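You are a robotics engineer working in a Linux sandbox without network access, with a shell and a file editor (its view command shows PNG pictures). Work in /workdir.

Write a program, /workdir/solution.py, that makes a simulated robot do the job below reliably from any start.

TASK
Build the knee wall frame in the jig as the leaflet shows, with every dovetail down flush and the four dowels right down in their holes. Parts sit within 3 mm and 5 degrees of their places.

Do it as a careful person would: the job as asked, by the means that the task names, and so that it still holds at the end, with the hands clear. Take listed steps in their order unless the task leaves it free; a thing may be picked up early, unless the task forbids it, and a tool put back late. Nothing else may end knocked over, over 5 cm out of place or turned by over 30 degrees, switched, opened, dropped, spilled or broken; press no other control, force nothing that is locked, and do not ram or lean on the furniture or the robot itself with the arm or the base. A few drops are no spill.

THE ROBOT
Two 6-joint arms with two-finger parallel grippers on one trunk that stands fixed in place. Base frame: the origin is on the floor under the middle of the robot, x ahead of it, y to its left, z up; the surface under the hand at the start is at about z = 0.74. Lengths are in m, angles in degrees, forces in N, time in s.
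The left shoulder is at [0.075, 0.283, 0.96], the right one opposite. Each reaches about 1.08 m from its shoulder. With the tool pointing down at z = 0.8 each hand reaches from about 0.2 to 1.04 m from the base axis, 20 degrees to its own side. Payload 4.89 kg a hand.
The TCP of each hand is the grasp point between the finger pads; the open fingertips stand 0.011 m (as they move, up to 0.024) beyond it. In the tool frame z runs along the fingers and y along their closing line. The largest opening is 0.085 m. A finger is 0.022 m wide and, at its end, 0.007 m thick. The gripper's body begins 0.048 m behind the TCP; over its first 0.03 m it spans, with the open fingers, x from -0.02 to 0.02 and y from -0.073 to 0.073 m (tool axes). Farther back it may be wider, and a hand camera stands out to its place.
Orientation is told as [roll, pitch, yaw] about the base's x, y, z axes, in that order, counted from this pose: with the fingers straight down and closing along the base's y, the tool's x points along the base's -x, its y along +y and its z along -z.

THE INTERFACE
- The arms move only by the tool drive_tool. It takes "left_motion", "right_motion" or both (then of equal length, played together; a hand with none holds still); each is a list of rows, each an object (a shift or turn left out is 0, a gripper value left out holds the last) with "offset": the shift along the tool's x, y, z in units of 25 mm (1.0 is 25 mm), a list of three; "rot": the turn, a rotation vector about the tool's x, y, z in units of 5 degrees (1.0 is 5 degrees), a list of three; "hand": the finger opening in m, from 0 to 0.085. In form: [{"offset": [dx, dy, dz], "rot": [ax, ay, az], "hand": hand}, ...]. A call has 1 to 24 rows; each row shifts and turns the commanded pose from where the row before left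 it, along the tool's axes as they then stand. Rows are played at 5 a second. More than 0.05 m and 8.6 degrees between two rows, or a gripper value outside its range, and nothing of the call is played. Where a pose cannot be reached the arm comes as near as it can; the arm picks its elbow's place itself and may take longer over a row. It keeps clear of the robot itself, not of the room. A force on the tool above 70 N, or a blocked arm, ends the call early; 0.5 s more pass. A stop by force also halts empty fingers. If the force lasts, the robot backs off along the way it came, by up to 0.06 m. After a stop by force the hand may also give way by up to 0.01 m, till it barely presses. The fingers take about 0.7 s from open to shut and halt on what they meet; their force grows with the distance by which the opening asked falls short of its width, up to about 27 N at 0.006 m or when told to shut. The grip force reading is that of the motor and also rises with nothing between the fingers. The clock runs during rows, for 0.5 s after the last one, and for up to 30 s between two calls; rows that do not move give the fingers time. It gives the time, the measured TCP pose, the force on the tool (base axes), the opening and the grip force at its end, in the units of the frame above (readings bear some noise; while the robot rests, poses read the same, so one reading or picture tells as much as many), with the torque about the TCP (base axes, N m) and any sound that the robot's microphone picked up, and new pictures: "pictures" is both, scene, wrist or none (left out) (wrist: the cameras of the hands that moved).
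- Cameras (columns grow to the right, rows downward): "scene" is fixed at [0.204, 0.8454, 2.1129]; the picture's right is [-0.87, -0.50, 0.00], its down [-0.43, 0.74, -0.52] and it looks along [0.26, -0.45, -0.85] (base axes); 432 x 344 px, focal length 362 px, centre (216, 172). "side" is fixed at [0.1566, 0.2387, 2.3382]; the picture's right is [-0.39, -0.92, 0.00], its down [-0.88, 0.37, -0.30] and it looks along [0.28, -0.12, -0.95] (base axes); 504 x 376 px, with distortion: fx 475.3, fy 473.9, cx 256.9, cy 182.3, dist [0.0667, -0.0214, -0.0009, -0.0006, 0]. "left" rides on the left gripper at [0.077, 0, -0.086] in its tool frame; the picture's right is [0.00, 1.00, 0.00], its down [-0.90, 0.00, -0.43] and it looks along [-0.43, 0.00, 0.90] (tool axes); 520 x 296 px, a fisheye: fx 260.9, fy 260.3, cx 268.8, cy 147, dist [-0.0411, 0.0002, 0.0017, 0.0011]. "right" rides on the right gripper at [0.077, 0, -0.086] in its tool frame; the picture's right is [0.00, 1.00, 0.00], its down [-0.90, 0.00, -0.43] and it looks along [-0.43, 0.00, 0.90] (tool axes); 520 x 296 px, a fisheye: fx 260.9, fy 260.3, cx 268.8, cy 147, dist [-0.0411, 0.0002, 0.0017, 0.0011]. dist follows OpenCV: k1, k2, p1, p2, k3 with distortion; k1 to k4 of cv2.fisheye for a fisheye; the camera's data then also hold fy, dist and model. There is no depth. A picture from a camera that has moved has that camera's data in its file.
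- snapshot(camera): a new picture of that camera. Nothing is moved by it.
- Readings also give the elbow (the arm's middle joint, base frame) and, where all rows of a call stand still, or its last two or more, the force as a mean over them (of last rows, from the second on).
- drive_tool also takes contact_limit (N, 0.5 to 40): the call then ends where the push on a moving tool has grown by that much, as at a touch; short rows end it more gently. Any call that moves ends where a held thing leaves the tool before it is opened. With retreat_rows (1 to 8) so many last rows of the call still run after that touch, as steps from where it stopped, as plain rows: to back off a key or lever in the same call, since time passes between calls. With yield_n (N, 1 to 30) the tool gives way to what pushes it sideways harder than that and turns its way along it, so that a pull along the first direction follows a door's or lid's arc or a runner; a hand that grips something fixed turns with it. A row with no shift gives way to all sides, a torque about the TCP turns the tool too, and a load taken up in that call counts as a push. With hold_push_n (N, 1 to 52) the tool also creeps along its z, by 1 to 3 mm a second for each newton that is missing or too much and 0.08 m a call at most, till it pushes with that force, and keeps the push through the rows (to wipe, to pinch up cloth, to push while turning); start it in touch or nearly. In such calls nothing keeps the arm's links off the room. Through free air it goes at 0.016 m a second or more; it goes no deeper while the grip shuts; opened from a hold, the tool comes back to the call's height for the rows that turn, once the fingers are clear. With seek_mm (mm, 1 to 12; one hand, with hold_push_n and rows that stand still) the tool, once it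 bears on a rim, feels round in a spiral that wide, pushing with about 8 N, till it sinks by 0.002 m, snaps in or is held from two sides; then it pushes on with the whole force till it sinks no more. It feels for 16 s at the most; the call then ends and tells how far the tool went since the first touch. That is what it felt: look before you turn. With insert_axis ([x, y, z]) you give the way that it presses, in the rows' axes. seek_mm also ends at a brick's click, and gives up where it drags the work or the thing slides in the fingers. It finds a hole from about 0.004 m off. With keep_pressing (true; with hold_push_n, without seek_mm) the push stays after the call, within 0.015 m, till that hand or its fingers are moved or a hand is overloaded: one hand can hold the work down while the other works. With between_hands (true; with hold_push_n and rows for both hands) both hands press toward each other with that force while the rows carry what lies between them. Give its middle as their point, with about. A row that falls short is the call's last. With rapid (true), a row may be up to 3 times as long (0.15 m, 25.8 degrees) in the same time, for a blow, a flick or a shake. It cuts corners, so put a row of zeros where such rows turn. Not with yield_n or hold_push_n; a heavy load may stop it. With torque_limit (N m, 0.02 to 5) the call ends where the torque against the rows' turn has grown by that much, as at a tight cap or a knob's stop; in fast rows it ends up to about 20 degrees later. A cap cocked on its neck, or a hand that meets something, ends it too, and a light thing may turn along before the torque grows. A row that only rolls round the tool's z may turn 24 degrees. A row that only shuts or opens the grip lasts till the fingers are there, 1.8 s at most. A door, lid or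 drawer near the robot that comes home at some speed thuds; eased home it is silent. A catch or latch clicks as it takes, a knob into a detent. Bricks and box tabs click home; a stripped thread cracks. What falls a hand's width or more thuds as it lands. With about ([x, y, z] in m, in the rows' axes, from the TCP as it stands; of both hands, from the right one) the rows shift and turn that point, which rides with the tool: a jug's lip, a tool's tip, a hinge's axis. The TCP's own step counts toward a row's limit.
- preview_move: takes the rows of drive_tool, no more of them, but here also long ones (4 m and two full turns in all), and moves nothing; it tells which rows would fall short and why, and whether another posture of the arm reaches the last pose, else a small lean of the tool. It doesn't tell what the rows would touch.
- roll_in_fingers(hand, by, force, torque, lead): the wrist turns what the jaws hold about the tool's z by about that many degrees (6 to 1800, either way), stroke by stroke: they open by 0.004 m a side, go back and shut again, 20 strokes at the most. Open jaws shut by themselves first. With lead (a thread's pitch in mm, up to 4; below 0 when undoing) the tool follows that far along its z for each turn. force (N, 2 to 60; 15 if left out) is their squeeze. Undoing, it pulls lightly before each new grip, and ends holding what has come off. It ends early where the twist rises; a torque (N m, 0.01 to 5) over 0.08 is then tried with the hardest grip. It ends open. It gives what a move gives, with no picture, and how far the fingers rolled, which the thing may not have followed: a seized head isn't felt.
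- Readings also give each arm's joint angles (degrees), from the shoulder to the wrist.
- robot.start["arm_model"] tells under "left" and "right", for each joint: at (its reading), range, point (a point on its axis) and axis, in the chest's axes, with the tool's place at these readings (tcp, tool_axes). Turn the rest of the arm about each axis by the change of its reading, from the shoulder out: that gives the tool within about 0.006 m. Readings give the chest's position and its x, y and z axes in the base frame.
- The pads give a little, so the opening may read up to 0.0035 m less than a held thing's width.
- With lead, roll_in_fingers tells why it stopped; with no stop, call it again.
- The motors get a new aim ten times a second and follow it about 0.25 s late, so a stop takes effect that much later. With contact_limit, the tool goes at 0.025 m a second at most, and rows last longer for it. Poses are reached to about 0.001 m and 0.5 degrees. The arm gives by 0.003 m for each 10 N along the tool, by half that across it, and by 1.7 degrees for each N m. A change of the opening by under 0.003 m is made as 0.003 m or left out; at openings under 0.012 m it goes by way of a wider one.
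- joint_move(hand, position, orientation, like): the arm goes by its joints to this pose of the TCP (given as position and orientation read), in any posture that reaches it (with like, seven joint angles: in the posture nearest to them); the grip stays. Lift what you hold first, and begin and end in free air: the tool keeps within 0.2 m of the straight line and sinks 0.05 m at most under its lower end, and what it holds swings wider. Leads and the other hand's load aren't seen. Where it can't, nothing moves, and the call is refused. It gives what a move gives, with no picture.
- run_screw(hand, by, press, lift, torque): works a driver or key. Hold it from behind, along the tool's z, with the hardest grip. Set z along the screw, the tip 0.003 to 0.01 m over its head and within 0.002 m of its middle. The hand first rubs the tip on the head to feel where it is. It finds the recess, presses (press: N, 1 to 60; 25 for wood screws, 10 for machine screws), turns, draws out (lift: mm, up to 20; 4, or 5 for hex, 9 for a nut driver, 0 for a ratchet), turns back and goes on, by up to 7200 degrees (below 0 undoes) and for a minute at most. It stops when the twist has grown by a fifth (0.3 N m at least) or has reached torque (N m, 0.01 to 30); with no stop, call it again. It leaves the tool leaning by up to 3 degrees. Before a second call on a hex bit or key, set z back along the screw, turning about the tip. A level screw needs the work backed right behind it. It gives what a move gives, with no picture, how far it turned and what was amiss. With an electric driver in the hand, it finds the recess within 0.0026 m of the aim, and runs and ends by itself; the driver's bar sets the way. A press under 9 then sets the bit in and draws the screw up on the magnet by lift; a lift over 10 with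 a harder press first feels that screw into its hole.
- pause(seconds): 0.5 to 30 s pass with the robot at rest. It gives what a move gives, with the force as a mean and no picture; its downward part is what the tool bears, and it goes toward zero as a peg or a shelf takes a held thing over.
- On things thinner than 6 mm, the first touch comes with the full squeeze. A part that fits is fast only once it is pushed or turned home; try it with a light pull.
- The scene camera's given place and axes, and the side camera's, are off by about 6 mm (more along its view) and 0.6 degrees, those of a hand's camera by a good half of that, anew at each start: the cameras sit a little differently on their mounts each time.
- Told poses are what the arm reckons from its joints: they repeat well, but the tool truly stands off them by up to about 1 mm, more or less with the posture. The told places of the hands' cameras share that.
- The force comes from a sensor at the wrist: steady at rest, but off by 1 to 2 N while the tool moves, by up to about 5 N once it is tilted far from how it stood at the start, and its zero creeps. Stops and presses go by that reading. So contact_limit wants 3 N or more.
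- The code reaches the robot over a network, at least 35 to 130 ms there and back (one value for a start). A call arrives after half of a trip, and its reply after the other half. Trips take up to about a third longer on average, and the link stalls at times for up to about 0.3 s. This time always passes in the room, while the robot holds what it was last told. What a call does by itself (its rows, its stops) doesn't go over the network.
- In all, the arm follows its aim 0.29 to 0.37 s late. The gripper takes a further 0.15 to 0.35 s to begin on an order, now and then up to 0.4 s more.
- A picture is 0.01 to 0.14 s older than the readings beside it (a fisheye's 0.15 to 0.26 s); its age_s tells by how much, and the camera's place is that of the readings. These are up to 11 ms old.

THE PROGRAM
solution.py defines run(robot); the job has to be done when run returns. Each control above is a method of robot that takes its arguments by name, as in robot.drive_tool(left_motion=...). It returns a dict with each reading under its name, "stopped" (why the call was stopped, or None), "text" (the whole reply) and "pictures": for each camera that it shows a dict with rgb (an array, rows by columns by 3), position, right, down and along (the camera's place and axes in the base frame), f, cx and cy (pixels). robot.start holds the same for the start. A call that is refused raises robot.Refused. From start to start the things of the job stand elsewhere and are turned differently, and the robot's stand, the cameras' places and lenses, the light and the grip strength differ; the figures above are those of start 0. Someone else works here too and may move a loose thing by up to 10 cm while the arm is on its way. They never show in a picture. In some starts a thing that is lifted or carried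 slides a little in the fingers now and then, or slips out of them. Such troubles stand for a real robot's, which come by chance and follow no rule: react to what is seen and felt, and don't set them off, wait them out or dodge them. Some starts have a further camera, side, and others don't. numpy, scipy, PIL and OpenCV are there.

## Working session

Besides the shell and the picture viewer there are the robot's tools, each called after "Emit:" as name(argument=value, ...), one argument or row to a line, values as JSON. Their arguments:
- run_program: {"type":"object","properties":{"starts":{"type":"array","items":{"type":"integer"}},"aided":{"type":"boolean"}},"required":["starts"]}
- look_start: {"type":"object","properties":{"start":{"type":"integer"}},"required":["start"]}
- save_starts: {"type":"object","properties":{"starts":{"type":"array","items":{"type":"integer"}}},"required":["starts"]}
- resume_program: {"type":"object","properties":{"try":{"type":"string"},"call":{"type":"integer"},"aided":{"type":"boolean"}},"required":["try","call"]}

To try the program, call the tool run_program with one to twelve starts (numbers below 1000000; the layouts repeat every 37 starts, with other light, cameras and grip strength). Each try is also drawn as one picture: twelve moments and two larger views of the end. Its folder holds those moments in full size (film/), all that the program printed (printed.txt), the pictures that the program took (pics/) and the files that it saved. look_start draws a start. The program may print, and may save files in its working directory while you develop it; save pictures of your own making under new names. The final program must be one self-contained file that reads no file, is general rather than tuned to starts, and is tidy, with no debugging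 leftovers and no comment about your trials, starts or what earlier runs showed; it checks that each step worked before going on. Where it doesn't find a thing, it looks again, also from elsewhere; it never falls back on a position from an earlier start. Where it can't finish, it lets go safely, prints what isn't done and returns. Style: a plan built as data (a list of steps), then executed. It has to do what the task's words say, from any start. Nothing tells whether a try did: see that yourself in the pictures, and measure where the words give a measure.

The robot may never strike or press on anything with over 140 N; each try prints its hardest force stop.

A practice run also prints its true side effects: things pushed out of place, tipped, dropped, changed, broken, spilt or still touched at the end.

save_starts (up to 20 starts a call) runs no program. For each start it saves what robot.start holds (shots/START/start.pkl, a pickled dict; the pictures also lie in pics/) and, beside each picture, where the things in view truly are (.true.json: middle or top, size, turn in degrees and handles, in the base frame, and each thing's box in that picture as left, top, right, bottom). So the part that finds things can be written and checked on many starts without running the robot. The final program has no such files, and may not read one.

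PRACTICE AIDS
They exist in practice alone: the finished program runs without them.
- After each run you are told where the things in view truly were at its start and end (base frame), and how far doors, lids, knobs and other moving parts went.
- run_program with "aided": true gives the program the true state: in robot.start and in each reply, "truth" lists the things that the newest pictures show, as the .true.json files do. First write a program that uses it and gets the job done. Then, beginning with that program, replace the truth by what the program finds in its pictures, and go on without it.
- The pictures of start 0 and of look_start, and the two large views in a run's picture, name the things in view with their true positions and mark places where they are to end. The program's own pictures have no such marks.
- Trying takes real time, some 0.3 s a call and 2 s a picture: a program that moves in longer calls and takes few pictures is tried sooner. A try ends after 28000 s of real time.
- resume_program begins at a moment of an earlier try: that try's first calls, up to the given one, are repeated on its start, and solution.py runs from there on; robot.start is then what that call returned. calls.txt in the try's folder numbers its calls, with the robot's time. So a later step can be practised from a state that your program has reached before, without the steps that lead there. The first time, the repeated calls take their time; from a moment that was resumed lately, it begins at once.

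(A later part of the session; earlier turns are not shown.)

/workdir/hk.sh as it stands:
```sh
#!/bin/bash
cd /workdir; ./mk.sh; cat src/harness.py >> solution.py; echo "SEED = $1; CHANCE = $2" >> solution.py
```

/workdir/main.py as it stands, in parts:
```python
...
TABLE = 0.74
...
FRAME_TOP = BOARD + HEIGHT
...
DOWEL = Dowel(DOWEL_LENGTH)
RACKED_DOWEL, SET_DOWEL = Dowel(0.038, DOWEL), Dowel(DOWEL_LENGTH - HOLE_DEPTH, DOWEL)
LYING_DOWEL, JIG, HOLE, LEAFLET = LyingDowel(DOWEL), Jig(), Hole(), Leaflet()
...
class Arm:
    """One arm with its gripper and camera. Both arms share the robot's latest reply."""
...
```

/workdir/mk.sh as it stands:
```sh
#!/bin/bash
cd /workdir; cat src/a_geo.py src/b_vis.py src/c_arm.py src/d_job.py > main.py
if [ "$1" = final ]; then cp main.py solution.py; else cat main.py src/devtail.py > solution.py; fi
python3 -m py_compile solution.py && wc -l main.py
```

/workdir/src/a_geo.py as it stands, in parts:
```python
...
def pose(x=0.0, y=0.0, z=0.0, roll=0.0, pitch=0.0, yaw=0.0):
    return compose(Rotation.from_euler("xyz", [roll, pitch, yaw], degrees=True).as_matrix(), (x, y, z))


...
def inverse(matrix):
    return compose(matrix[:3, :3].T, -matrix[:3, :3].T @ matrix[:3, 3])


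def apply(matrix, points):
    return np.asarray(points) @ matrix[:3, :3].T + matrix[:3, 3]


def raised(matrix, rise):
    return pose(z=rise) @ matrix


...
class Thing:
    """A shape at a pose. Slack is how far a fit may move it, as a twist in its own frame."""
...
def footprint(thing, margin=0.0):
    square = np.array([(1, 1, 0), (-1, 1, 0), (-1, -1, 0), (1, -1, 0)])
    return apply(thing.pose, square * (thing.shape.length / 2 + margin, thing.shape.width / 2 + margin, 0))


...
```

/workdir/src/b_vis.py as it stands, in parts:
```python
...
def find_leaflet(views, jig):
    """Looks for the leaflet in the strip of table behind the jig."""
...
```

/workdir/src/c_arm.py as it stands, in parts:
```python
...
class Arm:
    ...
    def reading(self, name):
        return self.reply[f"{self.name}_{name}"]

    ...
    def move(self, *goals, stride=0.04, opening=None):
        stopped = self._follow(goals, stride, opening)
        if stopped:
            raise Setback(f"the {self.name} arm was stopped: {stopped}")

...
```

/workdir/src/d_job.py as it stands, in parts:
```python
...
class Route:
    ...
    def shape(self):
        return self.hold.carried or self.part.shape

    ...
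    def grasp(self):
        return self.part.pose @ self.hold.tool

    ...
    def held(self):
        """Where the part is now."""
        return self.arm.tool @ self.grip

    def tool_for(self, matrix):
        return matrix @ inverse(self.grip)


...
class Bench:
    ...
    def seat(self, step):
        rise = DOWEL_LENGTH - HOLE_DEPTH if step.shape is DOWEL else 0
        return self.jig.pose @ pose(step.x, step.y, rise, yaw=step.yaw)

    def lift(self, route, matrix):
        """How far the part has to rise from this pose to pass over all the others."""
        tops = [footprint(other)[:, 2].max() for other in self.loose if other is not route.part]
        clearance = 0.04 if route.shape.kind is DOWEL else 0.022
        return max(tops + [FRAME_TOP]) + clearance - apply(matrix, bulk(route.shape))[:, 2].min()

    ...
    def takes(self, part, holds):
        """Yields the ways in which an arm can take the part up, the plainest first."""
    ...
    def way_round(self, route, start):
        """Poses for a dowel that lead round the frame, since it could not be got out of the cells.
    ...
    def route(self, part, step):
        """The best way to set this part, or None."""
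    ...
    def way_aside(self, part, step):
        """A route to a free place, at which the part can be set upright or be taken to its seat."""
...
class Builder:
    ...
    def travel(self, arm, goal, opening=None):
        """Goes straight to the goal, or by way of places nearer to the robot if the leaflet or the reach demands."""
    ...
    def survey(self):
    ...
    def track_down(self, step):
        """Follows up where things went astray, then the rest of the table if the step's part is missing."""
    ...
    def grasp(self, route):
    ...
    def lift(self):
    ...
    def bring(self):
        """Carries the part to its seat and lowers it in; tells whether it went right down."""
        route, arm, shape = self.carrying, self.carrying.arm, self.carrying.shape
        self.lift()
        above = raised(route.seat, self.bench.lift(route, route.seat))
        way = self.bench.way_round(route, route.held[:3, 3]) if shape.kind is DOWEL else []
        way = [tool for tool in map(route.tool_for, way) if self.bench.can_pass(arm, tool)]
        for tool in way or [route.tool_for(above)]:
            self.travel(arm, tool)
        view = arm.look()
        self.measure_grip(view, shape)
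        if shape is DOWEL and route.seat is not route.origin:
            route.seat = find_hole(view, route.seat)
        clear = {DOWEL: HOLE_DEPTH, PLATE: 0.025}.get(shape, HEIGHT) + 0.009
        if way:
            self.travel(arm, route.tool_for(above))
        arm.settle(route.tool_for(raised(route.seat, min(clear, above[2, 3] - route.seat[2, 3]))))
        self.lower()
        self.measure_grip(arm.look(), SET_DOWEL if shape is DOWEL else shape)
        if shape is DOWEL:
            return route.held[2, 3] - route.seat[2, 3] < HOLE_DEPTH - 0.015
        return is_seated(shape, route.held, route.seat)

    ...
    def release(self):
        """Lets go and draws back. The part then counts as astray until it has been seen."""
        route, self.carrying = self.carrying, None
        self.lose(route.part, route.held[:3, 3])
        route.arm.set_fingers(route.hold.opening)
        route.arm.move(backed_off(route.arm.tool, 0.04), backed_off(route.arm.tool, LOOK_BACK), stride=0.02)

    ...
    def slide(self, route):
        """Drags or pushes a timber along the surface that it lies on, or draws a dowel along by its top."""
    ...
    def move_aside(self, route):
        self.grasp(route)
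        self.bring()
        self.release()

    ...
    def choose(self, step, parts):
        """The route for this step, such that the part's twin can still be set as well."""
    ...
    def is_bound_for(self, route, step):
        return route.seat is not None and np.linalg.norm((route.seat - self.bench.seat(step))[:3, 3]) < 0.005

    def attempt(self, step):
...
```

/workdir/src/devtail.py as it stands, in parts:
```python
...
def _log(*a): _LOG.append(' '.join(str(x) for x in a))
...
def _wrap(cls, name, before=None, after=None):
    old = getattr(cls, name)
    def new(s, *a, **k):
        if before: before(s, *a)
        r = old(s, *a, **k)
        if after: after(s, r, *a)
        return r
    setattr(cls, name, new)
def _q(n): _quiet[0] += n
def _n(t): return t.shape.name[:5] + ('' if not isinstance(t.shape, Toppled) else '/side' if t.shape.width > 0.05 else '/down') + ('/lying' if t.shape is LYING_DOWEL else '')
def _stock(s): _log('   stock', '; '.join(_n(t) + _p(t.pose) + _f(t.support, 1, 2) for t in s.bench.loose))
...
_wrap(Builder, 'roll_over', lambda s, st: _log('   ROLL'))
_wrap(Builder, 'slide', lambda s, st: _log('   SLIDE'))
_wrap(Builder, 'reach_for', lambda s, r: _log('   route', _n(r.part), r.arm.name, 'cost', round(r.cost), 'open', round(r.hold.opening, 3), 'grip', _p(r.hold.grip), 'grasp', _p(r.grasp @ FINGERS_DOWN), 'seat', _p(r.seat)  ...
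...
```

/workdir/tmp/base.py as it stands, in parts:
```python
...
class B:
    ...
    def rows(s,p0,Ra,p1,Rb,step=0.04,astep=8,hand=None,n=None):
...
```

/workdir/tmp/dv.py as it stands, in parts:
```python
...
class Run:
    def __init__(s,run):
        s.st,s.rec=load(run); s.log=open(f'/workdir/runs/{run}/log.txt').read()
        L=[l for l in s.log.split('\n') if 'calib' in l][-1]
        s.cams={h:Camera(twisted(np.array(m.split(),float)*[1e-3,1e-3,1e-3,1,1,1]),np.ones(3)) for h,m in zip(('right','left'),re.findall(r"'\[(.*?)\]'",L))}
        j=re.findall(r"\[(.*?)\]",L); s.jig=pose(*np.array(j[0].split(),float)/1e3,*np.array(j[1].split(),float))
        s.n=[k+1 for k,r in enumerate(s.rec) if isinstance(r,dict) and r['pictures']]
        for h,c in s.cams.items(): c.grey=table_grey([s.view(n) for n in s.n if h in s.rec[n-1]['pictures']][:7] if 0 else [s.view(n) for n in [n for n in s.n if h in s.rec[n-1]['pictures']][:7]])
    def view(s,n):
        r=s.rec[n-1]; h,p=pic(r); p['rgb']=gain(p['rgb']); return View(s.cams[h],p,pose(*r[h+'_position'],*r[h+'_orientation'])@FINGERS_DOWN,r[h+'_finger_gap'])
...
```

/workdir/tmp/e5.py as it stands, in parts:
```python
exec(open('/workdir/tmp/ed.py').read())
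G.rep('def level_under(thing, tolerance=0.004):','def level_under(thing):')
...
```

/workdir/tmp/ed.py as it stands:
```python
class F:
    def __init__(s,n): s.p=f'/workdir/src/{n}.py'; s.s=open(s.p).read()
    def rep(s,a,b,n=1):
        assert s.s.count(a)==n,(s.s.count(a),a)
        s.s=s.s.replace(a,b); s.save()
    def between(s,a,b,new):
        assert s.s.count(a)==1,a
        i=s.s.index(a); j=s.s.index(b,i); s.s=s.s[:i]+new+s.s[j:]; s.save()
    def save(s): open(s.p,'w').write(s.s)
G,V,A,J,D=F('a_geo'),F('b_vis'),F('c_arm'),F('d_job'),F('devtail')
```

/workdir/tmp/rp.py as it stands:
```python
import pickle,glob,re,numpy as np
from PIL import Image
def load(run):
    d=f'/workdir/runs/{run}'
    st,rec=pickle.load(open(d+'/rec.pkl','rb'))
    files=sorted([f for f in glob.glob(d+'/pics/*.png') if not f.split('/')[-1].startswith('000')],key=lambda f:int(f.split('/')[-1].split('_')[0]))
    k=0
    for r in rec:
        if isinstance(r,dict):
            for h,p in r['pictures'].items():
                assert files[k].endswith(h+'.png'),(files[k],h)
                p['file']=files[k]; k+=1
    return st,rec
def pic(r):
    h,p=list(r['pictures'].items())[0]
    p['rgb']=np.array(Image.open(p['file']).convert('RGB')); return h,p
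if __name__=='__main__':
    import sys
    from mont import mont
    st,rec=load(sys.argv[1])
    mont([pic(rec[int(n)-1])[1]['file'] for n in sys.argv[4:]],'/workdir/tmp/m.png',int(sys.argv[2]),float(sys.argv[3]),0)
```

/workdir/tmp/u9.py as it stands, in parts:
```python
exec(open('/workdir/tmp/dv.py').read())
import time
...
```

```bash
cd /workdir; cat > tmp/e6.py <<'E'
exec(open('/workdir/tmp/ed.py').read())
J.rep('''        if way:
            self.travel(arm, route.tool_for(above))
''','')
D.rep("t.shape is LYING_DOWEL else '')","t.shape is LYING_DOWEL else '')")
D.rep("_wrap(Builder, 'slide',","_wrap(Builder, 'move_aside', lambda s, st: _log('   ASIDE'))\n_wrap(Builder, 'slide',")
E
python3 tmp/e6.py; cat > src/harness.py <<'E'

# ---- dev harness: forced drops
_H = dict(rows=None, n=0)
_rng = None
_drive0 = Arm._drive
def _drive(s, rows, **o):
    if _H['rows'] is not None and not o and 'offset' in rows[0]:
        if _H['rows'] < len(rows):
            k = _H['rows']; _H['rows'] = None; rows = [dict(r) for r in rows[:k + 4]]
            spin = _rng.normal(size=3) * (0.4, 0.3, 0.0)
            for r in rows[max(k - 1, 0):k + 2]:
                v = np.add(r['rot'], spin); r['rot'] = (v * min(1, 1.7 / (np.linalg.norm(v) + 1e-9))).tolist()
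            rows[max(k - 1, 0)]['hand'] = min(s.reading('finger_gap') + 0.02, 0.085)
            _drive0(s, rows); _drive0(s, [{'hand': 0}, {}, {}]); _log('   FORCED DROP'); return 'forced'
        _H['rows'] -= len(rows)
    return _drive0(s, rows, **o)
Arm._drive = _drive
_bring0 = Builder.bring
_dropped = Counter()
def _bring(s):
    global _rng
    if _rng is None: _rng = np.random.default_rng(int(abs(s.bench.jig.pose[:2, 3].sum()) * 1e7) + SEED)
    st = s.todo[0]; r = s.carrying
    if _dropped[st] < REPEAT and s.is_bound_for(r, st) and not r.setbacks:
        _dropped[st] += 1
        if _rng.random() < CHANCE.get(st.shape, CHANCE.get(None, 0)):
            way = [r.held] + (s.bench.way_round(r, r.held[:3, 3]) if st.shape is DOWEL else []) + [r.seat]
            d = np.linalg.norm(np.diff([m[:2, 3] for m in way], axis=0), axis=1).sum()
            _H['rows'] = int(_rng.integers(7, 11) if _rng.random() < 0.35 else _rng.integers(11, 13 + d / 0.03))
    try: return _bring0(s)
    finally: _H['rows'] = None
Builder.bring = _bring
def _attempt(s, step, old=Builder.attempt):
    ok = old(s, step)
    if not ok: _log('!! GAVE UP'); _bi.print('GAVE UP', step)
    return ok
Builder.attempt = _attempt
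ATTEMPTS, SEARCHES, REPEAT = 5, 1, 1
def print(*a):
    _log('!!', *a)
    if 'forced' not in str(a[0]) and 'Not done' not in str(a[0]) and _H.get('last') != a[0]: _bi.print(*[str(x)[:110] for x in a])
    _H['last'] = a[0]
_sort0 = Builder.sort_out
def _sort(s, part):
    try: return _sort0(s, part)
    except Setback as e:
        if 'no way' in str(e):
            _H['n'] += 1
            if _H['n'] > 1: s.searches = 9
        raise
Builder.sort_out = _sort
E
cat > tmp/mkresume.py <<'E'
exec(open('/workdir/tmp/dv.py').read())
R=Run(sys.argv[1]); k=int(sys.argv[2]); views=[R.view(n) for n in R.n[:22]]
L=find_leaflet(views,Thing(JIG,R.jig))
st=[l for l in R.log.split('\n') if 'stock' in l][0]
SH={'wall ':'PLATE','end s':'END_STUD','jamb ':'JAMB_STUD','hatch':'HATCH_RAIL','noggi':'NOGGING','jack ':'JACK_STUD','dowel':'RACKED_DOWEL'}
T=[(SH[m[0]],(np.array(m[1].split(),float)/1e3).tolist()+np.array(m[2].split(),float).tolist()) for m in re.findall(r"([a-z][a-z ]{4})\[([^]]*)\]\[([^]]*)\]",st)]
print(f'''
def _survey(s):
    B = s.bench; B.jig = Thing(JIG, np.array({R.jig.tolist()})); B.leaflet = Thing(LEAFLET, np.array({L.pose.tolist()}))
    for a, m, g in zip(s.arms, {[c.mount.tolist() for c in R.cams.values()]}, {[c.grey.tolist() for c in R.cams.values()]}): a.camera.mount, a.camera.grey = np.array(m), np.array(g)
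    B.loose = [{", ".join(f"Thing({n}, pose(*{p}))" for n,p in T)}]
    covered = np.vstack([apply(B.jig.pose, JIG.points)] + [footprint(part) for part in B.loose])
    B.bounds = covered[:, :2].min(axis=0), covered[:, :2].max(axis=0)
    B.loose = [p for p in B.loose if p.shape.kind is DOWEL]
    B.placed = [Thing(t.shape, B.seat(t)) for t in s.todo[:{k}]]; del s.todo[:{k}]
    _log({[l for l in R.log.split(chr(10)) if 'calib' in l][-1]!r})
    _log('   grey', [a.camera.grey.tolist() for a in s.arms])
Builder.survey = _survey
''')
E
python3 - <<'E'
s=open('/workdir/tmp/dv.py').read()
s=s.replace("        for h,c in s.cams.items(): c.grey=table_grey","        g=[l for l in s.log.split('\\n') if l.startswith('   grey')]\n        for k,(h,c) in enumerate(s.cams.items()): c.grey=np.array(eval(g[0][8:])[k]) if g else table_grey")
open('/workdir/tmp/dv.py','w').write(s)
E
grep -A3 -m1 '== dowel' runs/012_start20/log.txt | cut -c1-100; python3 tmp/mkresume.py 012_start20 12 > tmp/res20.py
cat > tmp/x1.py <<'E'

def _build(s):
    s.survey(); B = s.bench; st = s.todo[0]; J = B.jig.pose
    def lay(x, y, yaw, z):
        r = s.choose(st, [p for p in B.loose if p.shape is RACKED_DOWEL]); s.grasp(r); s.lift(); a = r.arm
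        tool = J @ pose(x, y, z - FRAME_TOP + 0.075, yaw=yaw) @ pose(pitch=-25) @ pose(z=0) @ inverse(r.grip)
        s.travel(a, raised(tool, 0.1)); a.move(tool); s.release()
    lay(0.1, -0.42, 30, TABLE)
    s.track_down(st)
    p = [p for p in B.loose if p.shape is LYING_DOWEL][0]
    for way, k in ((0.05, 0), (-0.05, 40)):
        r = next(r for r in B.takes(p, p.shape.pushes) if not k or r.hold.cost >= 12); r.seat = p.pose @ pose(way); s.slide(r); s.track_down(st)
        p = [p for p in B.loose if p.shape is LYING_DOWEL][0]
    holds = LYING_DOWEL.holds; LYING_DOWEL.holds = [h for h in holds if h.span > 0.03 and h.cost > 40]
    s.move_aside(B.way_aside(p, st)); s.track_down(st); LYING_DOWEL.holds = holds
    B.loose = [p for p in B.loose if p.shape is LYING_DOWEL]; s.todo = s.todo[:1]
    s.attempt(st)
Builder.build = _build
E
./hk.sh 0 "{}"; cat tmp/res20.py tmp/x1.py >> solution.py
```

```text
== dowel at (-0.188, -0.161) in the jig
   route dowel right cost 26 open 0.028 grip [-0.0 0.0 1.5][180.0 0.0 180.0] grasp [844.6 -197.5 811
#285 r t612 n13 [843.9 -199.2 952.9] [0.1 -0.2 -0.4] F[1.4 0.3 -0.9] T[-0.06 0.19 -0.02] g27.6  
#286 pic right 
1815 main.py
```

```bash
cd /workdir; ls; ls src tmp | head -100; wc -l src/*.py main.py solution.py; cat mk.sh hk.sh
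```

```text
__pycache__
hk.sh
main.py
mk.sh
old
pics
runs
shots
solution.py
src
start0
tmp
src:
a_geo.py
b_vis.py
c_arm.py
d_job.py
devtail.py
harness.py
stat.py

tmp:
C.pkl
a.png
b.png
base.py
cal10.pkl
cal14.pkl
cal16.pkl
cal17.pkl
cal24.pkl
cal29.pkl
cal3.pkl
cal33.pkl
cal34.pkl
cal36.pkl
cal4.pkl
cal6.pkl
cam.py
col.py
d1.py
dv.py
e1.py
e2.py
e3.py
e4.py
e5.py
e6.py
ed.py
exp_head.py
fm.py
geo.py
lay.png
lay.py
m.png
m1.png
m2.png
m_scene.png
m_side.png
map10.png
map14.png
map16.png
map17.png
map24.png
map29.png
map3.png
map33.png
map34.png
map36.png
map4.png
map6.png
mkresume.py
mont.py
mvs.py
o0.txt
o1.txt
reach.py
res20.py
rp.py
s0_left.png
s0_right.png
s0_scene.png
s0_side.png
s1.py
sv.py
sv2.py
sv3.py
sv4.py
sv5.py
t1.py
t2.py
t3.py
t4.py
t5.py
t6.py
u1.py
u10.py
u11.py
u12.py
u2.py
u3.py
u4.py
u5.py
u6.py
u7.py
u8.py
u9.py
x1.py
   454 src/a_geo.py
   536 src/b_vis.py
   138 src/c_arm.py
   687 src/d_job.py
    66 src/devtail.py
    51 src/harness.py
    28 src/stat.py
  1815 main.py
  1964 solution.py
  5739 total
#!/bin/bash
cd /workdir; cat src/a_geo.py src/b_vis.py src/c_arm.py src/d_job.py > main.py
if [ "$1" = final ]; then cp main.py solution.py; else cat main.py src/devtail.py > solution.py; fi
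python3 -m py_compile solution.py && wc -l main.py
#!/bin/bash
cd /workdir; ./mk.sh; cat src/harness.py >> solution.py; echo "SEED = $1; CHANCE = $2" >> solution.py
```

```bash
cd /workdir; cat src/a_geo.py
```

```text
"""Builds the dovetailed knee wall frame in its jig and sets its four dowels.

Everything is found and measured with the two hand cameras, by fitting the known shapes of the
things to the edges in the pictures. Poses are 4 x 4 matrices, lengths are in m and angles in
degrees. A thing's origin is the middle of its top, with x along it and z up.
"""
from collections import Counter
from copy import copy
from dataclasses import dataclass, replace
from functools import cached_property
from itertools import islice, product

import cv2
import numpy as np
from scipy import ndimage
from scipy.spatial.transform import Rotation

TABLE = 0.74
WIDTH, HEIGHT, TAIL = 0.038, 0.063, 0.0145
BOARD = TABLE + 0.012
FRAME_TOP = BOARD + HEIGHT
DOWEL_RADIUS, DOWEL_LENGTH, DOWEL_CHAMFER = 0.006, 0.065, 0.002
HOLE_RADIUS, HOLE_DEPTH = 0.0064, 0.040
RACKED_DOWEL_TOP = TABLE + 0.070
WIDE_OPEN = 0.085
TRAVEL_HEIGHT = TABLE + 0.19
LOWEST_WRIST = TABLE + 0.12
LOOK_BACK = 0.14
ROLL_ANGLE = 64
ATTEMPTS, SEARCHES = 10, 2


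# ---------------------------------------------------------------- poses

def pose(x=0.0, y=0.0, z=0.0, roll=0.0, pitch=0.0, yaw=0.0):
    return compose(Rotation.from_euler("xyz", [roll, pitch, yaw], degrees=True).as_matrix(), (x, y, z))


def compose(rotation, position):
    matrix = np.eye(4)
    matrix[:3, :3], matrix[:3, 3] = rotation, position
    return matrix


def twisted(twist):
    """The pose for a shift (three values) and a rotation vector in degrees (three more)."""
    return compose(cv2.Rodrigues(np.radians(twist[3:]))[0], twist[:3])


def twist_between(start, end):
    step = inverse(start) @ end
    return np.r_[step[:3, 3], Rotation.from_matrix(step[:3, :3]).as_rotvec(degrees=True)]


def inverse(matrix):
    return compose(matrix[:3, :3].T, -matrix[:3, :3].T @ matrix[:3, 3])


def apply(matrix, points):
    return np.asarray(points) @ matrix[:3, :3].T + matrix[:3, 3]


def raised(matrix, rise):
    return pose(z=rise) @ matrix


def unit(vectors):
    return vectors / (np.linalg.norm(vectors, axis=-1, keepdims=True) + 1e-12)


def ramp(values, low, high):
    return np.clip((values - low) / (high - low), 0, 1)


def wrap(angle):
    return (angle + 180) % 360 - 180


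def heading(matrix):
    return np.degrees(np.arctan2(matrix[1, 0], matrix[0, 0]))


FINGERS_DOWN = pose(pitch=180)


# ---------------------------------------------------------------- room for the hand

def box(low, high, frame=np.eye(4)):
    """A box as the pose of its middle and its half sizes."""
    return frame @ pose(*np.add(low, high) / 2), np.subtract(high, low) / 2


def box_points(low, high, spacing):
    counts = np.ceil(np.subtract(high, low) / spacing).astype(int) + 1
    return np.array(list(product(*map(np.linspace, low, high, counts))))


def fingertip_reach(opening):
    """How far the fingertips stand beyond the TCP."""
    return 0.024 - 0.0572 * (0.995 - np.sqrt(1 - (opening / 0.1144 - 0.1) ** 2))


FINGER_SECTIONS = [(0, 0.007, 0.011), (0.006, 0.0125, 0.012), (0.009, 0.014, 0.012), (0.018, 0.014, 0.012),
                   (0.028, 0.014, 0.012), (0.037, 0.014, 0.012), (0.041, 0.0195, 0.013), (0.047, 0.031, 0.014)]
PALM_POINTS = np.vstack([box_points((-0.018, -0.07, -0.078), (0.018, 0.07, -0.048), 0.02),
                         box_points((-0.04, -0.04, -0.25), (0.04, 0.04, -0.08), 0.04),
                         box_points((0.045, -0.03, -0.12), (0.1, 0.03, -0.07), 0.03)])


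def hand_points(opening):
    """Points all over the hand and its camera, in the tool's frame."""
    tip = fingertip_reach(opening)
    fingers = [(k * half_width, side * (opening / 2 + share * thickness), tip - back)
               for (back, thickness, half_width), k, side, share
               in product(FINGER_SECTIONS, (-1, 0, 1), (1, -1), (0, 0.5, 1))]
    return np.vstack([fingers, PALM_POINTS])


class Obstacles:
    """The boxes that some things fill, widened by a berth."""

    def __init__(self, things, berth=0.0):
        boxes = [(inverse(thing.pose @ middle), half + (berth, berth, 0))
                 for thing in things for middle, half in thing.shape.boxes]
        self.frames, self.halves = map(np.array, zip(*boxes))

    def distances(self, points):
        """How far each point is from the nearest box; below zero inside one."""
        local = points @ self.frames[:, :3, :3].mT + self.frames[:, None, :3, 3]
        return (np.abs(local) - self.halves[:, None]).max(axis=2).min(axis=0)

    def hide(self, eye, points):
        """Which of the points cannot be seen from the eye."""
        ends = np.vstack([eye, points + 0.004 * unit(eye - points)])
        hidden = np.zeros(len(points), bool)
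        for frame, half in zip(self.frames, self.halves):
            local = apply(frame, ends)
            low, high = ((side * half - local[0]) / (local[1:] - local[0] + 1e-12) for side in (1, -1))
            enters, leaves = np.minimum(low, high).max(axis=1), np.maximum(low, high).min(axis=1)
            hidden |= np.maximum(enters, 0) < np.minimum(leaves, 1)
        return hidden

    def room(self, tool, points):
        """The least gap between points that ride with the tool and the boxes or the table."""
        points = apply(tool, points)
        return min(self.distances(points).min(), points[:, 2].min() - TABLE)


# ---------------------------------------------------------------- shapes

@dataclass
class Edges:
    """Points on a thing's edges as one camera sees them, in the thing's own frame."""
    points: np.ndarray
    along: np.ndarray
    outward: np.ndarray
    weight: np.ndarray
    crosswise: np.ndarray


@dataclass(eq=False)
class Hold:
    """A way to take a thing: the tool's pose in the thing's frame, and the carried shape's in the tool's.

    The fingers come with the opening and shut to the span; the margin is the room that they need.
    """
    cost: float
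    tool: np.ndarray
    opening: float
    span: float
    margin: float
    carried: object = None
    grip: np.ndarray = None

    def __post_init__(self):
        if self.grip is None:
            self.grip = inverse(self.tool)


def trace(corners, spacing=0.003):
    """Points and directions along a closed outline that runs anticlockwise round the material."""
    points, along = [], []
    for start, end in zip(corners, np.roll(corners, -1, axis=0)):
        length = np.linalg.norm(end - start)
        count = max(1, int((length - 0.003) / spacing))
        margin = min(0.0015 / length, 0.4)
        share = margin + (np.arange(count) + 0.5) / count * (1 - 2 * margin)
        points.append(start + share[:, None] * (end - start))
        along.append(np.tile((end - start) / length, (count, 1)))
    points, along = (np.pad(np.vstack(rows), ((0, 0), (0, 1))) for rows in (points, along))
    return points, along, np.cross(along, [0, 0, 1])


class Bar:
    """A timber as it lies, known by the outline of its upper face."""
    colour, contrast, push = (1, 0, 0), 0.10, 11

    def __init__(self, name, body, length, width, height, outline):
        self.name, self.body, self.length, self.width, self.height = name, body, length, width, height
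        self.boxes = [box((-length / 2, -width / 2, -height), (length / 2, width / 2, 0))]
        self.points, self.along, self.outward = trace(np.array(outline))
        self.crosswise = np.abs(self.points[:, 1]) < width / 2 - 1e-4
        self.end_holds = self.holds_at((body / 2 - 0.012, 0.012 - body / 2), (0, 20, -20), (0,))
        beside = [pose(end * (length / 2 + 0.017), 0, fingertip_reach(0) + 0.016 - height, yaw=flip) @ FINGERS_DOWN
                  for end, flip in product((1, -1), (0, 180))]
        self.pushes = [Hold(400, tool, 0, 0, 0.002) for tool in beside]

    def edges(self, eye):
        """Where a side shows beyond the outline the edge is weaker and counts less."""
        sight = eye - self.points
        side_angle = self.height * np.sum(sight * self.outward, axis=1) / np.sum(sight ** 2, axis=1)
        weight = np.select([side_angle < 0.003, side_angle < 0.014], [1.0, 0.05], 0.4)
        return Edges(self.points, self.along, self.outward, weight, self.crosswise)

    def holds_at(self, shifts, tilts=range(-20, 51, 10), rolls=(0, 10, -10, 18, -18)):
        """Leaning the hand gains reach. Narrow or shallow holds are for where other things are close."""
        styles = [(0, 0.012, 0.011, 0.003), (25, 0.012, 0.005, 0.001), (40, 0, 0.005, 0.0005), (120, 0, 0.005, -0.004)]
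        holds = []
        for (cost, depth, play, margin), shift, tilt, roll in product(styles, shifts, tilts, rolls):
            if abs(shift) < self.body / 2 - 0.01 and not (roll and (cost or shift != shifts[0])):
                tool = pose(shift, 0, -depth * np.cos(np.radians(tilt)) ** 2, pitch=tilt) @ FINGERS_DOWN
                cost += abs(tilt) + 6 * abs(roll) + 1000 * min(abs(shift), 0.05)
                holds += [Hold(cost, turned @ pose(roll=roll), self.width + play, self.width, margin, grip=inverse(turned))
                          for turned in (tool, pose(yaw=180) @ tool)]
        return holds


class Timber(Bar):
    """An upright member of the frame; sockets are given as (place along it, side)."""

    def __init__(self, name, body, sockets=(), tails=True):
        self.kind, self.sockets, self.tails = self, sockets, tails
        outline = np.vstack([self._half(body / 2, 1), -self._half(body / 2, -1)])
        super().__init__(name, body, body + 2 * TAIL * tails, WIDTH, HEIGHT, outline)
        self.symmetries = (0,) if sockets else (0, 180)
        self.holds = self.holds_at((0, 0.012, -0.012, 0.025, -0.025, 0.045, -0.045))
        self.on_side, self.upside_down = Toppled(self, HEIGHT, WIDTH), Toppled(self, WIDTH, HEIGHT)

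    def _half(self, end, side):
        face, floor = WIDTH / 2, WIDTH / 2 - 0.0153
        corners = [(end, face)]
        for x in sorted((x * side for x, s in self.sockets if s == side), reverse=True):
            corners += [(x + 0.0087, face), (x + 0.0127, floor), (x - 0.0127, floor), (x - 0.0087, face)]
        corners.append((-end, face))
        if self.tails:
            corners += [(-end, 0.008), (-end - TAIL, 0.012), (-end - TAIL, -0.012), (-end, -0.008)]
        return np.array(corners)


class Toppled(Bar):
    """A timber that lies upside down, or on its side with its top toward +y."""
    symmetries = (0,)

    def __init__(self, timber, width, height):
        self.kind, end, face = timber, timber.body / 2, width / 2
        foot = end - 0.0025 * timber.tails
        if width > height and timber.tails:
            half = [(foot, -face), (end, 0.018 - face), (end, face - 0.04), (end + TAIL, face - 0.037), (end + TAIL, face)]
        else:
            half = [(foot, -face), (foot, face)]
        super().__init__(timber.name, timber.body, timber.length, width, height, half + [(-x, y) for x, y in half[::-1]])
        self.points[np.abs(self.points[:, 0]) > end + 1e-4, 2] = -0.008
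        shifts = (0.024, -0.024, 0.045, -0.045) if timber.sockets else (0, 0.012, -0.012, 0.025, -0.025)
        self.holds = self.holds_at(shifts)
        tips = [pose(shifts[0] * side, 0, fingertip_reach(width) - 0.011, yaw=flip) @ FINGERS_DOWN
                for side, flip in product((1, -1), (0, 180))]
        self.fingertip_holds = [Hold(0, tool, width + 0.008, width, 0.001) for tool in tips]


class Jig:
    """The board with its twelve chamfered stops and the rack; the origin is the middle of the frame's top."""
    colour, contrast = (1, 0, -1), 0.15
    stops = [(a * x, b * y, wide, long) for a in (1, -1) for b in (1, -1) for x, y, wide, long in
             [(0.2106, 0.160, 0.02, 0.06), (0.1514, 0.161, 0.02, 0.036), (0.181, 0.2507, 0.032, 0.02)]]
    profile = np.array([(0.0, -0.063), (0.0, -0.049), (0.0035, -0.041)])

    def __init__(self):
        square = np.array([(1, 1), (-1, 1), (-1, -1), (1, -1)]) / 2
        self.outlines = [square * (wide, long) + (x, y) for x, y, wide, long in self.stops]
        self.points, self.along, self.outward = map(np.vstack, zip(*map(trace, self.outlines)))
        self.boxes = [box((*outline[2], -0.075), (*outline[0], -0.041)) for outline in self.outlines]
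        self.boxes += [box((-0.229, -0.27, -0.1), (0.229, 0.27, -0.063)), box((0.25, -0.225, -0.1), (0.29, -0.035, -0.043))]

    def edges(self, eye):
        rings = np.array([self.points - inset * self.outward + (0, 0, z) for inset, z in self.profile])
        sight = rings - eye
        outermost = np.argmax(np.sum(sight * self.outward, axis=2) / -sight[..., 2], axis=0)
        points = rings[outermost, np.arange(len(outermost))]
        return Edges(points, self.along, self.outward, np.where(outermost, 1.0, 0.1), self.along[:, 0] != 0)


class Dowel:
    """A standing dowel, known by its silhouette down to the depth to which it is exposed."""
    name, colour, contrast, push = "dowel", (1, -1.15, 0), 0.05, 9
    length = width = 2 * DOWEL_RADIUS
    body, height = length, DOWEL_LENGTH
    symmetries = range(0, 360, 20)
    boxes = [box((-DOWEL_RADIUS, -DOWEL_RADIUS, -DOWEL_LENGTH), (DOWEL_RADIUS, DOWEL_RADIUS, 0))]

    def __init__(self, exposed, kind=None):
        self.exposed, self.kind = exposed, kind or self
        self.holds = [self._hold(tilt, turn) for tilt, turn in product(range(-20, 51, 10), self.symmetries)]

    def _hold(self, tilt, turn):
        """So shallow that the fingertips clear the frame when the dowel is right down."""
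        depth = 0.0225 - 0.010 * np.cos(np.radians(tilt)) - 0.011 * abs(np.sin(np.radians(tilt)))
        tool = pose(z=-depth, pitch=tilt) @ FINGERS_DOWN @ pose(z=-0.014)
        return Hold(abs(tilt), pose(yaw=turn) @ tool, 0.028, self.width, 0.001, self.kind, inverse(tool))

    def edges(self, eye):
        toward, off_axis = np.arctan2(eye[1], eye[0]), np.hypot(eye[0], eye[1])
        graze, heights = np.arccos(DOWEL_RADIUS / max(off_axis, DOWEL_RADIUS)), -np.arange(0.004, self.exposed - 0.003, 0.002)
        rows = [(toward + side * graze, DOWEL_RADIUS, z, 0) for side, z in product((1, -1), heights)]
        for end, z in [(1, 0)] + [(-1, -DOWEL_LENGTH)] * (self.exposed >= DOWEL_LENGTH):
            beyond = end * (eye[2] - z)
            inset = DOWEL_CHAMFER * (abs(beyond) < off_axis)
            rows += [(toward + np.pi * (beyond > 0) + arc, DOWEL_RADIUS - inset, z - end * (DOWEL_CHAMFER - inset), end)
                     for arc in np.linspace(-1, 1, 9)]
        angle, radius, z, end = np.array(rows).T
        x, y, at_end = np.cos(angle), np.sin(angle), end != 0
        along = np.where(at_end[:, None], np.c_[-y, x, 0 * x], [0, 0, 1])
        return Edges(np.c_[radius * x, radius * y, z], along, unit(np.c_[x, y, end]), np.where(at_end, 1, 0.3), at_end)


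class LyingDowel:
    """A dowel on its side.

    Taken near an end with the hand at a slant, it can be stood up in the air. Any other hold only
    serves to lay it somewhere else, and where there is room for none it is drawn along by a fingertip.
    """
    name, colour, contrast, push = Dowel.name, Dowel.colour, Dowel.contrast, 5
    length, width, height = DOWEL_LENGTH, 2 * DOWEL_RADIUS, 2 * DOWEL_RADIUS
    boxes = [box((-length / 2, -DOWEL_RADIUS, -height), (length / 2, DOWEL_RADIUS, 0))]
    standing = pose(length / 2, 0, -DOWEL_RADIUS, pitch=90)

    def __init__(self, kind):
        self.kind, self.slanted_holds, self.holds, self.end_holds, self.pushes = kind, [], [], [], []
        for turn, flip, (cost, play) in product((0, 180), (0, 180), [(0, 0.016), (30, 0.007)]):
            for slant in (55, 45, 35):
                tool = self._tool(0.0095 + 0.011 * np.cos(np.radians(slant)), slant, flip, self.width)
                self.slanted_holds.append(Hold(cost + abs(slant - 50), pose(yaw=turn) @ tool, self.width + play,
                                               self.width, 0.0005, kind, inverse(tool) @ self.standing))
            for x, slant, z in product((0, 0.012, 0.025), (0, 15, 30, -15), (-0.004, 0)):
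                tool = pose(z=z, yaw=turn) @ self._tool(x, slant, flip, self.width)
                self.holds.append(Hold(cost + abs(slant) + 500 * x + 2000 * z, tool, self.width + play, self.width, 0.0005))
            for y, lean in product((0, 0.004, 0.007), (0, 10, 18)):
                tool = pose(yaw=turn + 90) @ self._tool(y, lean, flip, self.length)
                self.holds.append(Hold(cost + lean + 3000 * y + 20, tool, self.length + play, self.length, 0.0005))
        for x, y, yaw, lean, flip in product((0, 0.022, -0.022), (0, 0.007), range(0, 360, 90), (0, 12), (0, 180)):
            tool = pose(x, 0, self.height, yaw=yaw) @ self._tool(y, lean, flip, 0)
            self.pushes.append(Hold(lean + 1000 * y + 200 * abs(x), tool, 0, 0, 0.0005))

    def _tool(self, x, lean, flip, span):
        """The tool with the fingertips at x and their lower corners just off the floor."""
        z = 0.001 + 0.011 * abs(np.sin(np.radians(lean))) - self.height
        return pose(x, 0, z, pitch=lean) @ FINGERS_DOWN @ pose(z=-fingertip_reach(span), yaw=flip)

    def edges(self, eye):
        edges, turn = self.kind.edges(apply(inverse(self.standing), eye)), self.standing[:3, :3].T
        return Edges(apply(self.standing, edges.points), edges.along @ turn, edges.outward @ turn,
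                     edges.weight, edges.crosswise)


class Hole:
    """The mouth of a dowel hole."""
    colour, contrast = (-1, 0, 0), 0.15

    def edges(self, eye):
        angle = np.linspace(0, 2 * np.pi, 24, endpoint=False)
        radial = np.c_[np.cos(angle), np.sin(angle), 0 * angle]
        return Edges(radial * HOLE_RADIUS, np.cross([0, 0, 1], radial), radial, np.ones(24), np.arange(24) % 2 > 0)


class Leaflet:
    """The front of the leaflet, an A3 tent card; the origin is the middle of its lower edge."""
    colour, contrast = (0, 0, 1), 0.08
    half_width, slope = 0.21, np.array([0.097, 0, 0.28])
    boxes = [box((-0.005, -0.215, -0.1), (0.2, 0.215, 0.3), pose(pitch=19.1))]

    def edges(self, eye):
        runs = [((0, -self.half_width, 0.005), (0, 2 * self.half_width, 0), (-1, 0, 0))]
        runs += [((0, side * self.half_width, 0), 0.7 * self.slope, (0, side, 0)) for side in (1, -1)]
        share = np.linspace(0.05, 0.95, 20)
        points = np.vstack([start + np.outer(share, run) for start, run, _ in runs])
        along, outward = (np.repeat([run[k] for run in runs], len(share), axis=0) for k in (1, 2))
        return Edges(points, unit(along), outward, np.ones(len(points)), outward[:, 1] != 0)


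PLATE = Timber("wall plate", 0.480, [(x, 1) for x in (-0.221, -0.101, 0, 0.101, 0.221)], tails=False)
END_STUD = Timber("end stud", 0.323, [(0, 1)])
JAMB_STUD = Timber("jamb stud", 0.323, [(0, 1), (-0.088, -1), (0.088, -1)])
HATCH_RAIL = Timber("hatch rail", 0.163, [(0, 1)])
NOGGING = Timber("nogging", 0.081)
JACK_STUD = Timber("jack stud", 0.054)
DOWEL = Dowel(DOWEL_LENGTH)
RACKED_DOWEL, SET_DOWEL = Dowel(0.038, DOWEL), Dowel(DOWEL_LENGTH - HOLE_DEPTH, DOWEL)
LYING_DOWEL, JIG, HOLE, LEAFLET = LyingDowel(DOWEL), Jig(), Hole(), Leaflet()

ON_THE_TABLE = (0.02, 0.02, 1e-5, 0.01, 0.01, 10)
ANY_WAY = (0.004, 0.004, 0.002, 2, 1, 3)


@dataclass(eq=False)
class Thing:
    """A shape at a pose. Slack is how far a fit may move it, as a twist in its own frame."""
    shape: object
    pose: np.ndarray
    slack: tuple = ON_THE_TABLE
    support: tuple = (0.0, 0.0)


def bulk(shape, inset=0.0):
    """Points all through a part, in its own frame."""
    middle, half = shape.boxes[0]
    return apply(middle, box_points(inset - half, half - inset, 0.03))


def level_under(thing):
    """The height of the table or of the board if the thing lies flat on it, else None."""
    corners = footprint(thing)[:, 2] - thing.shape.height
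    return next((level for level in (TABLE, BOARD) if np.abs(corners - level).max() < 0.004), None)


def footprint(thing, margin=0.0):
    square = np.array([(1, 1, 0), (-1, 1, 0), (-1, -1, 0), (1, -1, 0)])
    return apply(thing.pose, square * (thing.shape.length / 2 + margin, thing.shape.width / 2 + margin, 0))


# ---------------------------------------------------------------- the plan

@dataclass(eq=False)
class Step:
    """One part to set, with its place relative to the middle of the frame's top."""
    shape: object
    x: float
    y: float
    yaw: float = 0.0

    def __str__(self):
        return f"{self.shape.name} at ({self.x:+.3f}, {self.y:+.3f}) in the jig"


def build_plan():
    """The leaflet's order. A timber's sockets (the jamb's single one) face its own +y."""
    return [
        Step(PLATE, 0.181, 0, 90), Step(PLATE, -0.181, 0, -90),
        Step(END_STUD, 0, -0.221, 0), Step(END_STUD, 0, 0.221, 180),
        Step(JAMB_STUD, 0, -0.101, 180), Step(JAMB_STUD, 0, 0.101, 0),
        Step(NOGGING, 0, -0.161, 90), Step(NOGGING, 0, 0.161, 90),
        Step(HATCH_RAIL, 0.088, 0, -90), Step(HATCH_RAIL, -0.088, 0, 90),
        Step(JACK_STUD, 0.1345, 0, 0), Step(JACK_STUD, -0.1345, 0, 0),
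        Step(DOWEL, -0.189, -0.161), Step(DOWEL, 0.189, -0.161),
        Step(DOWEL, 0.189, 0.161), Step(DOWEL, -0.189, 0.161),
    ]
```

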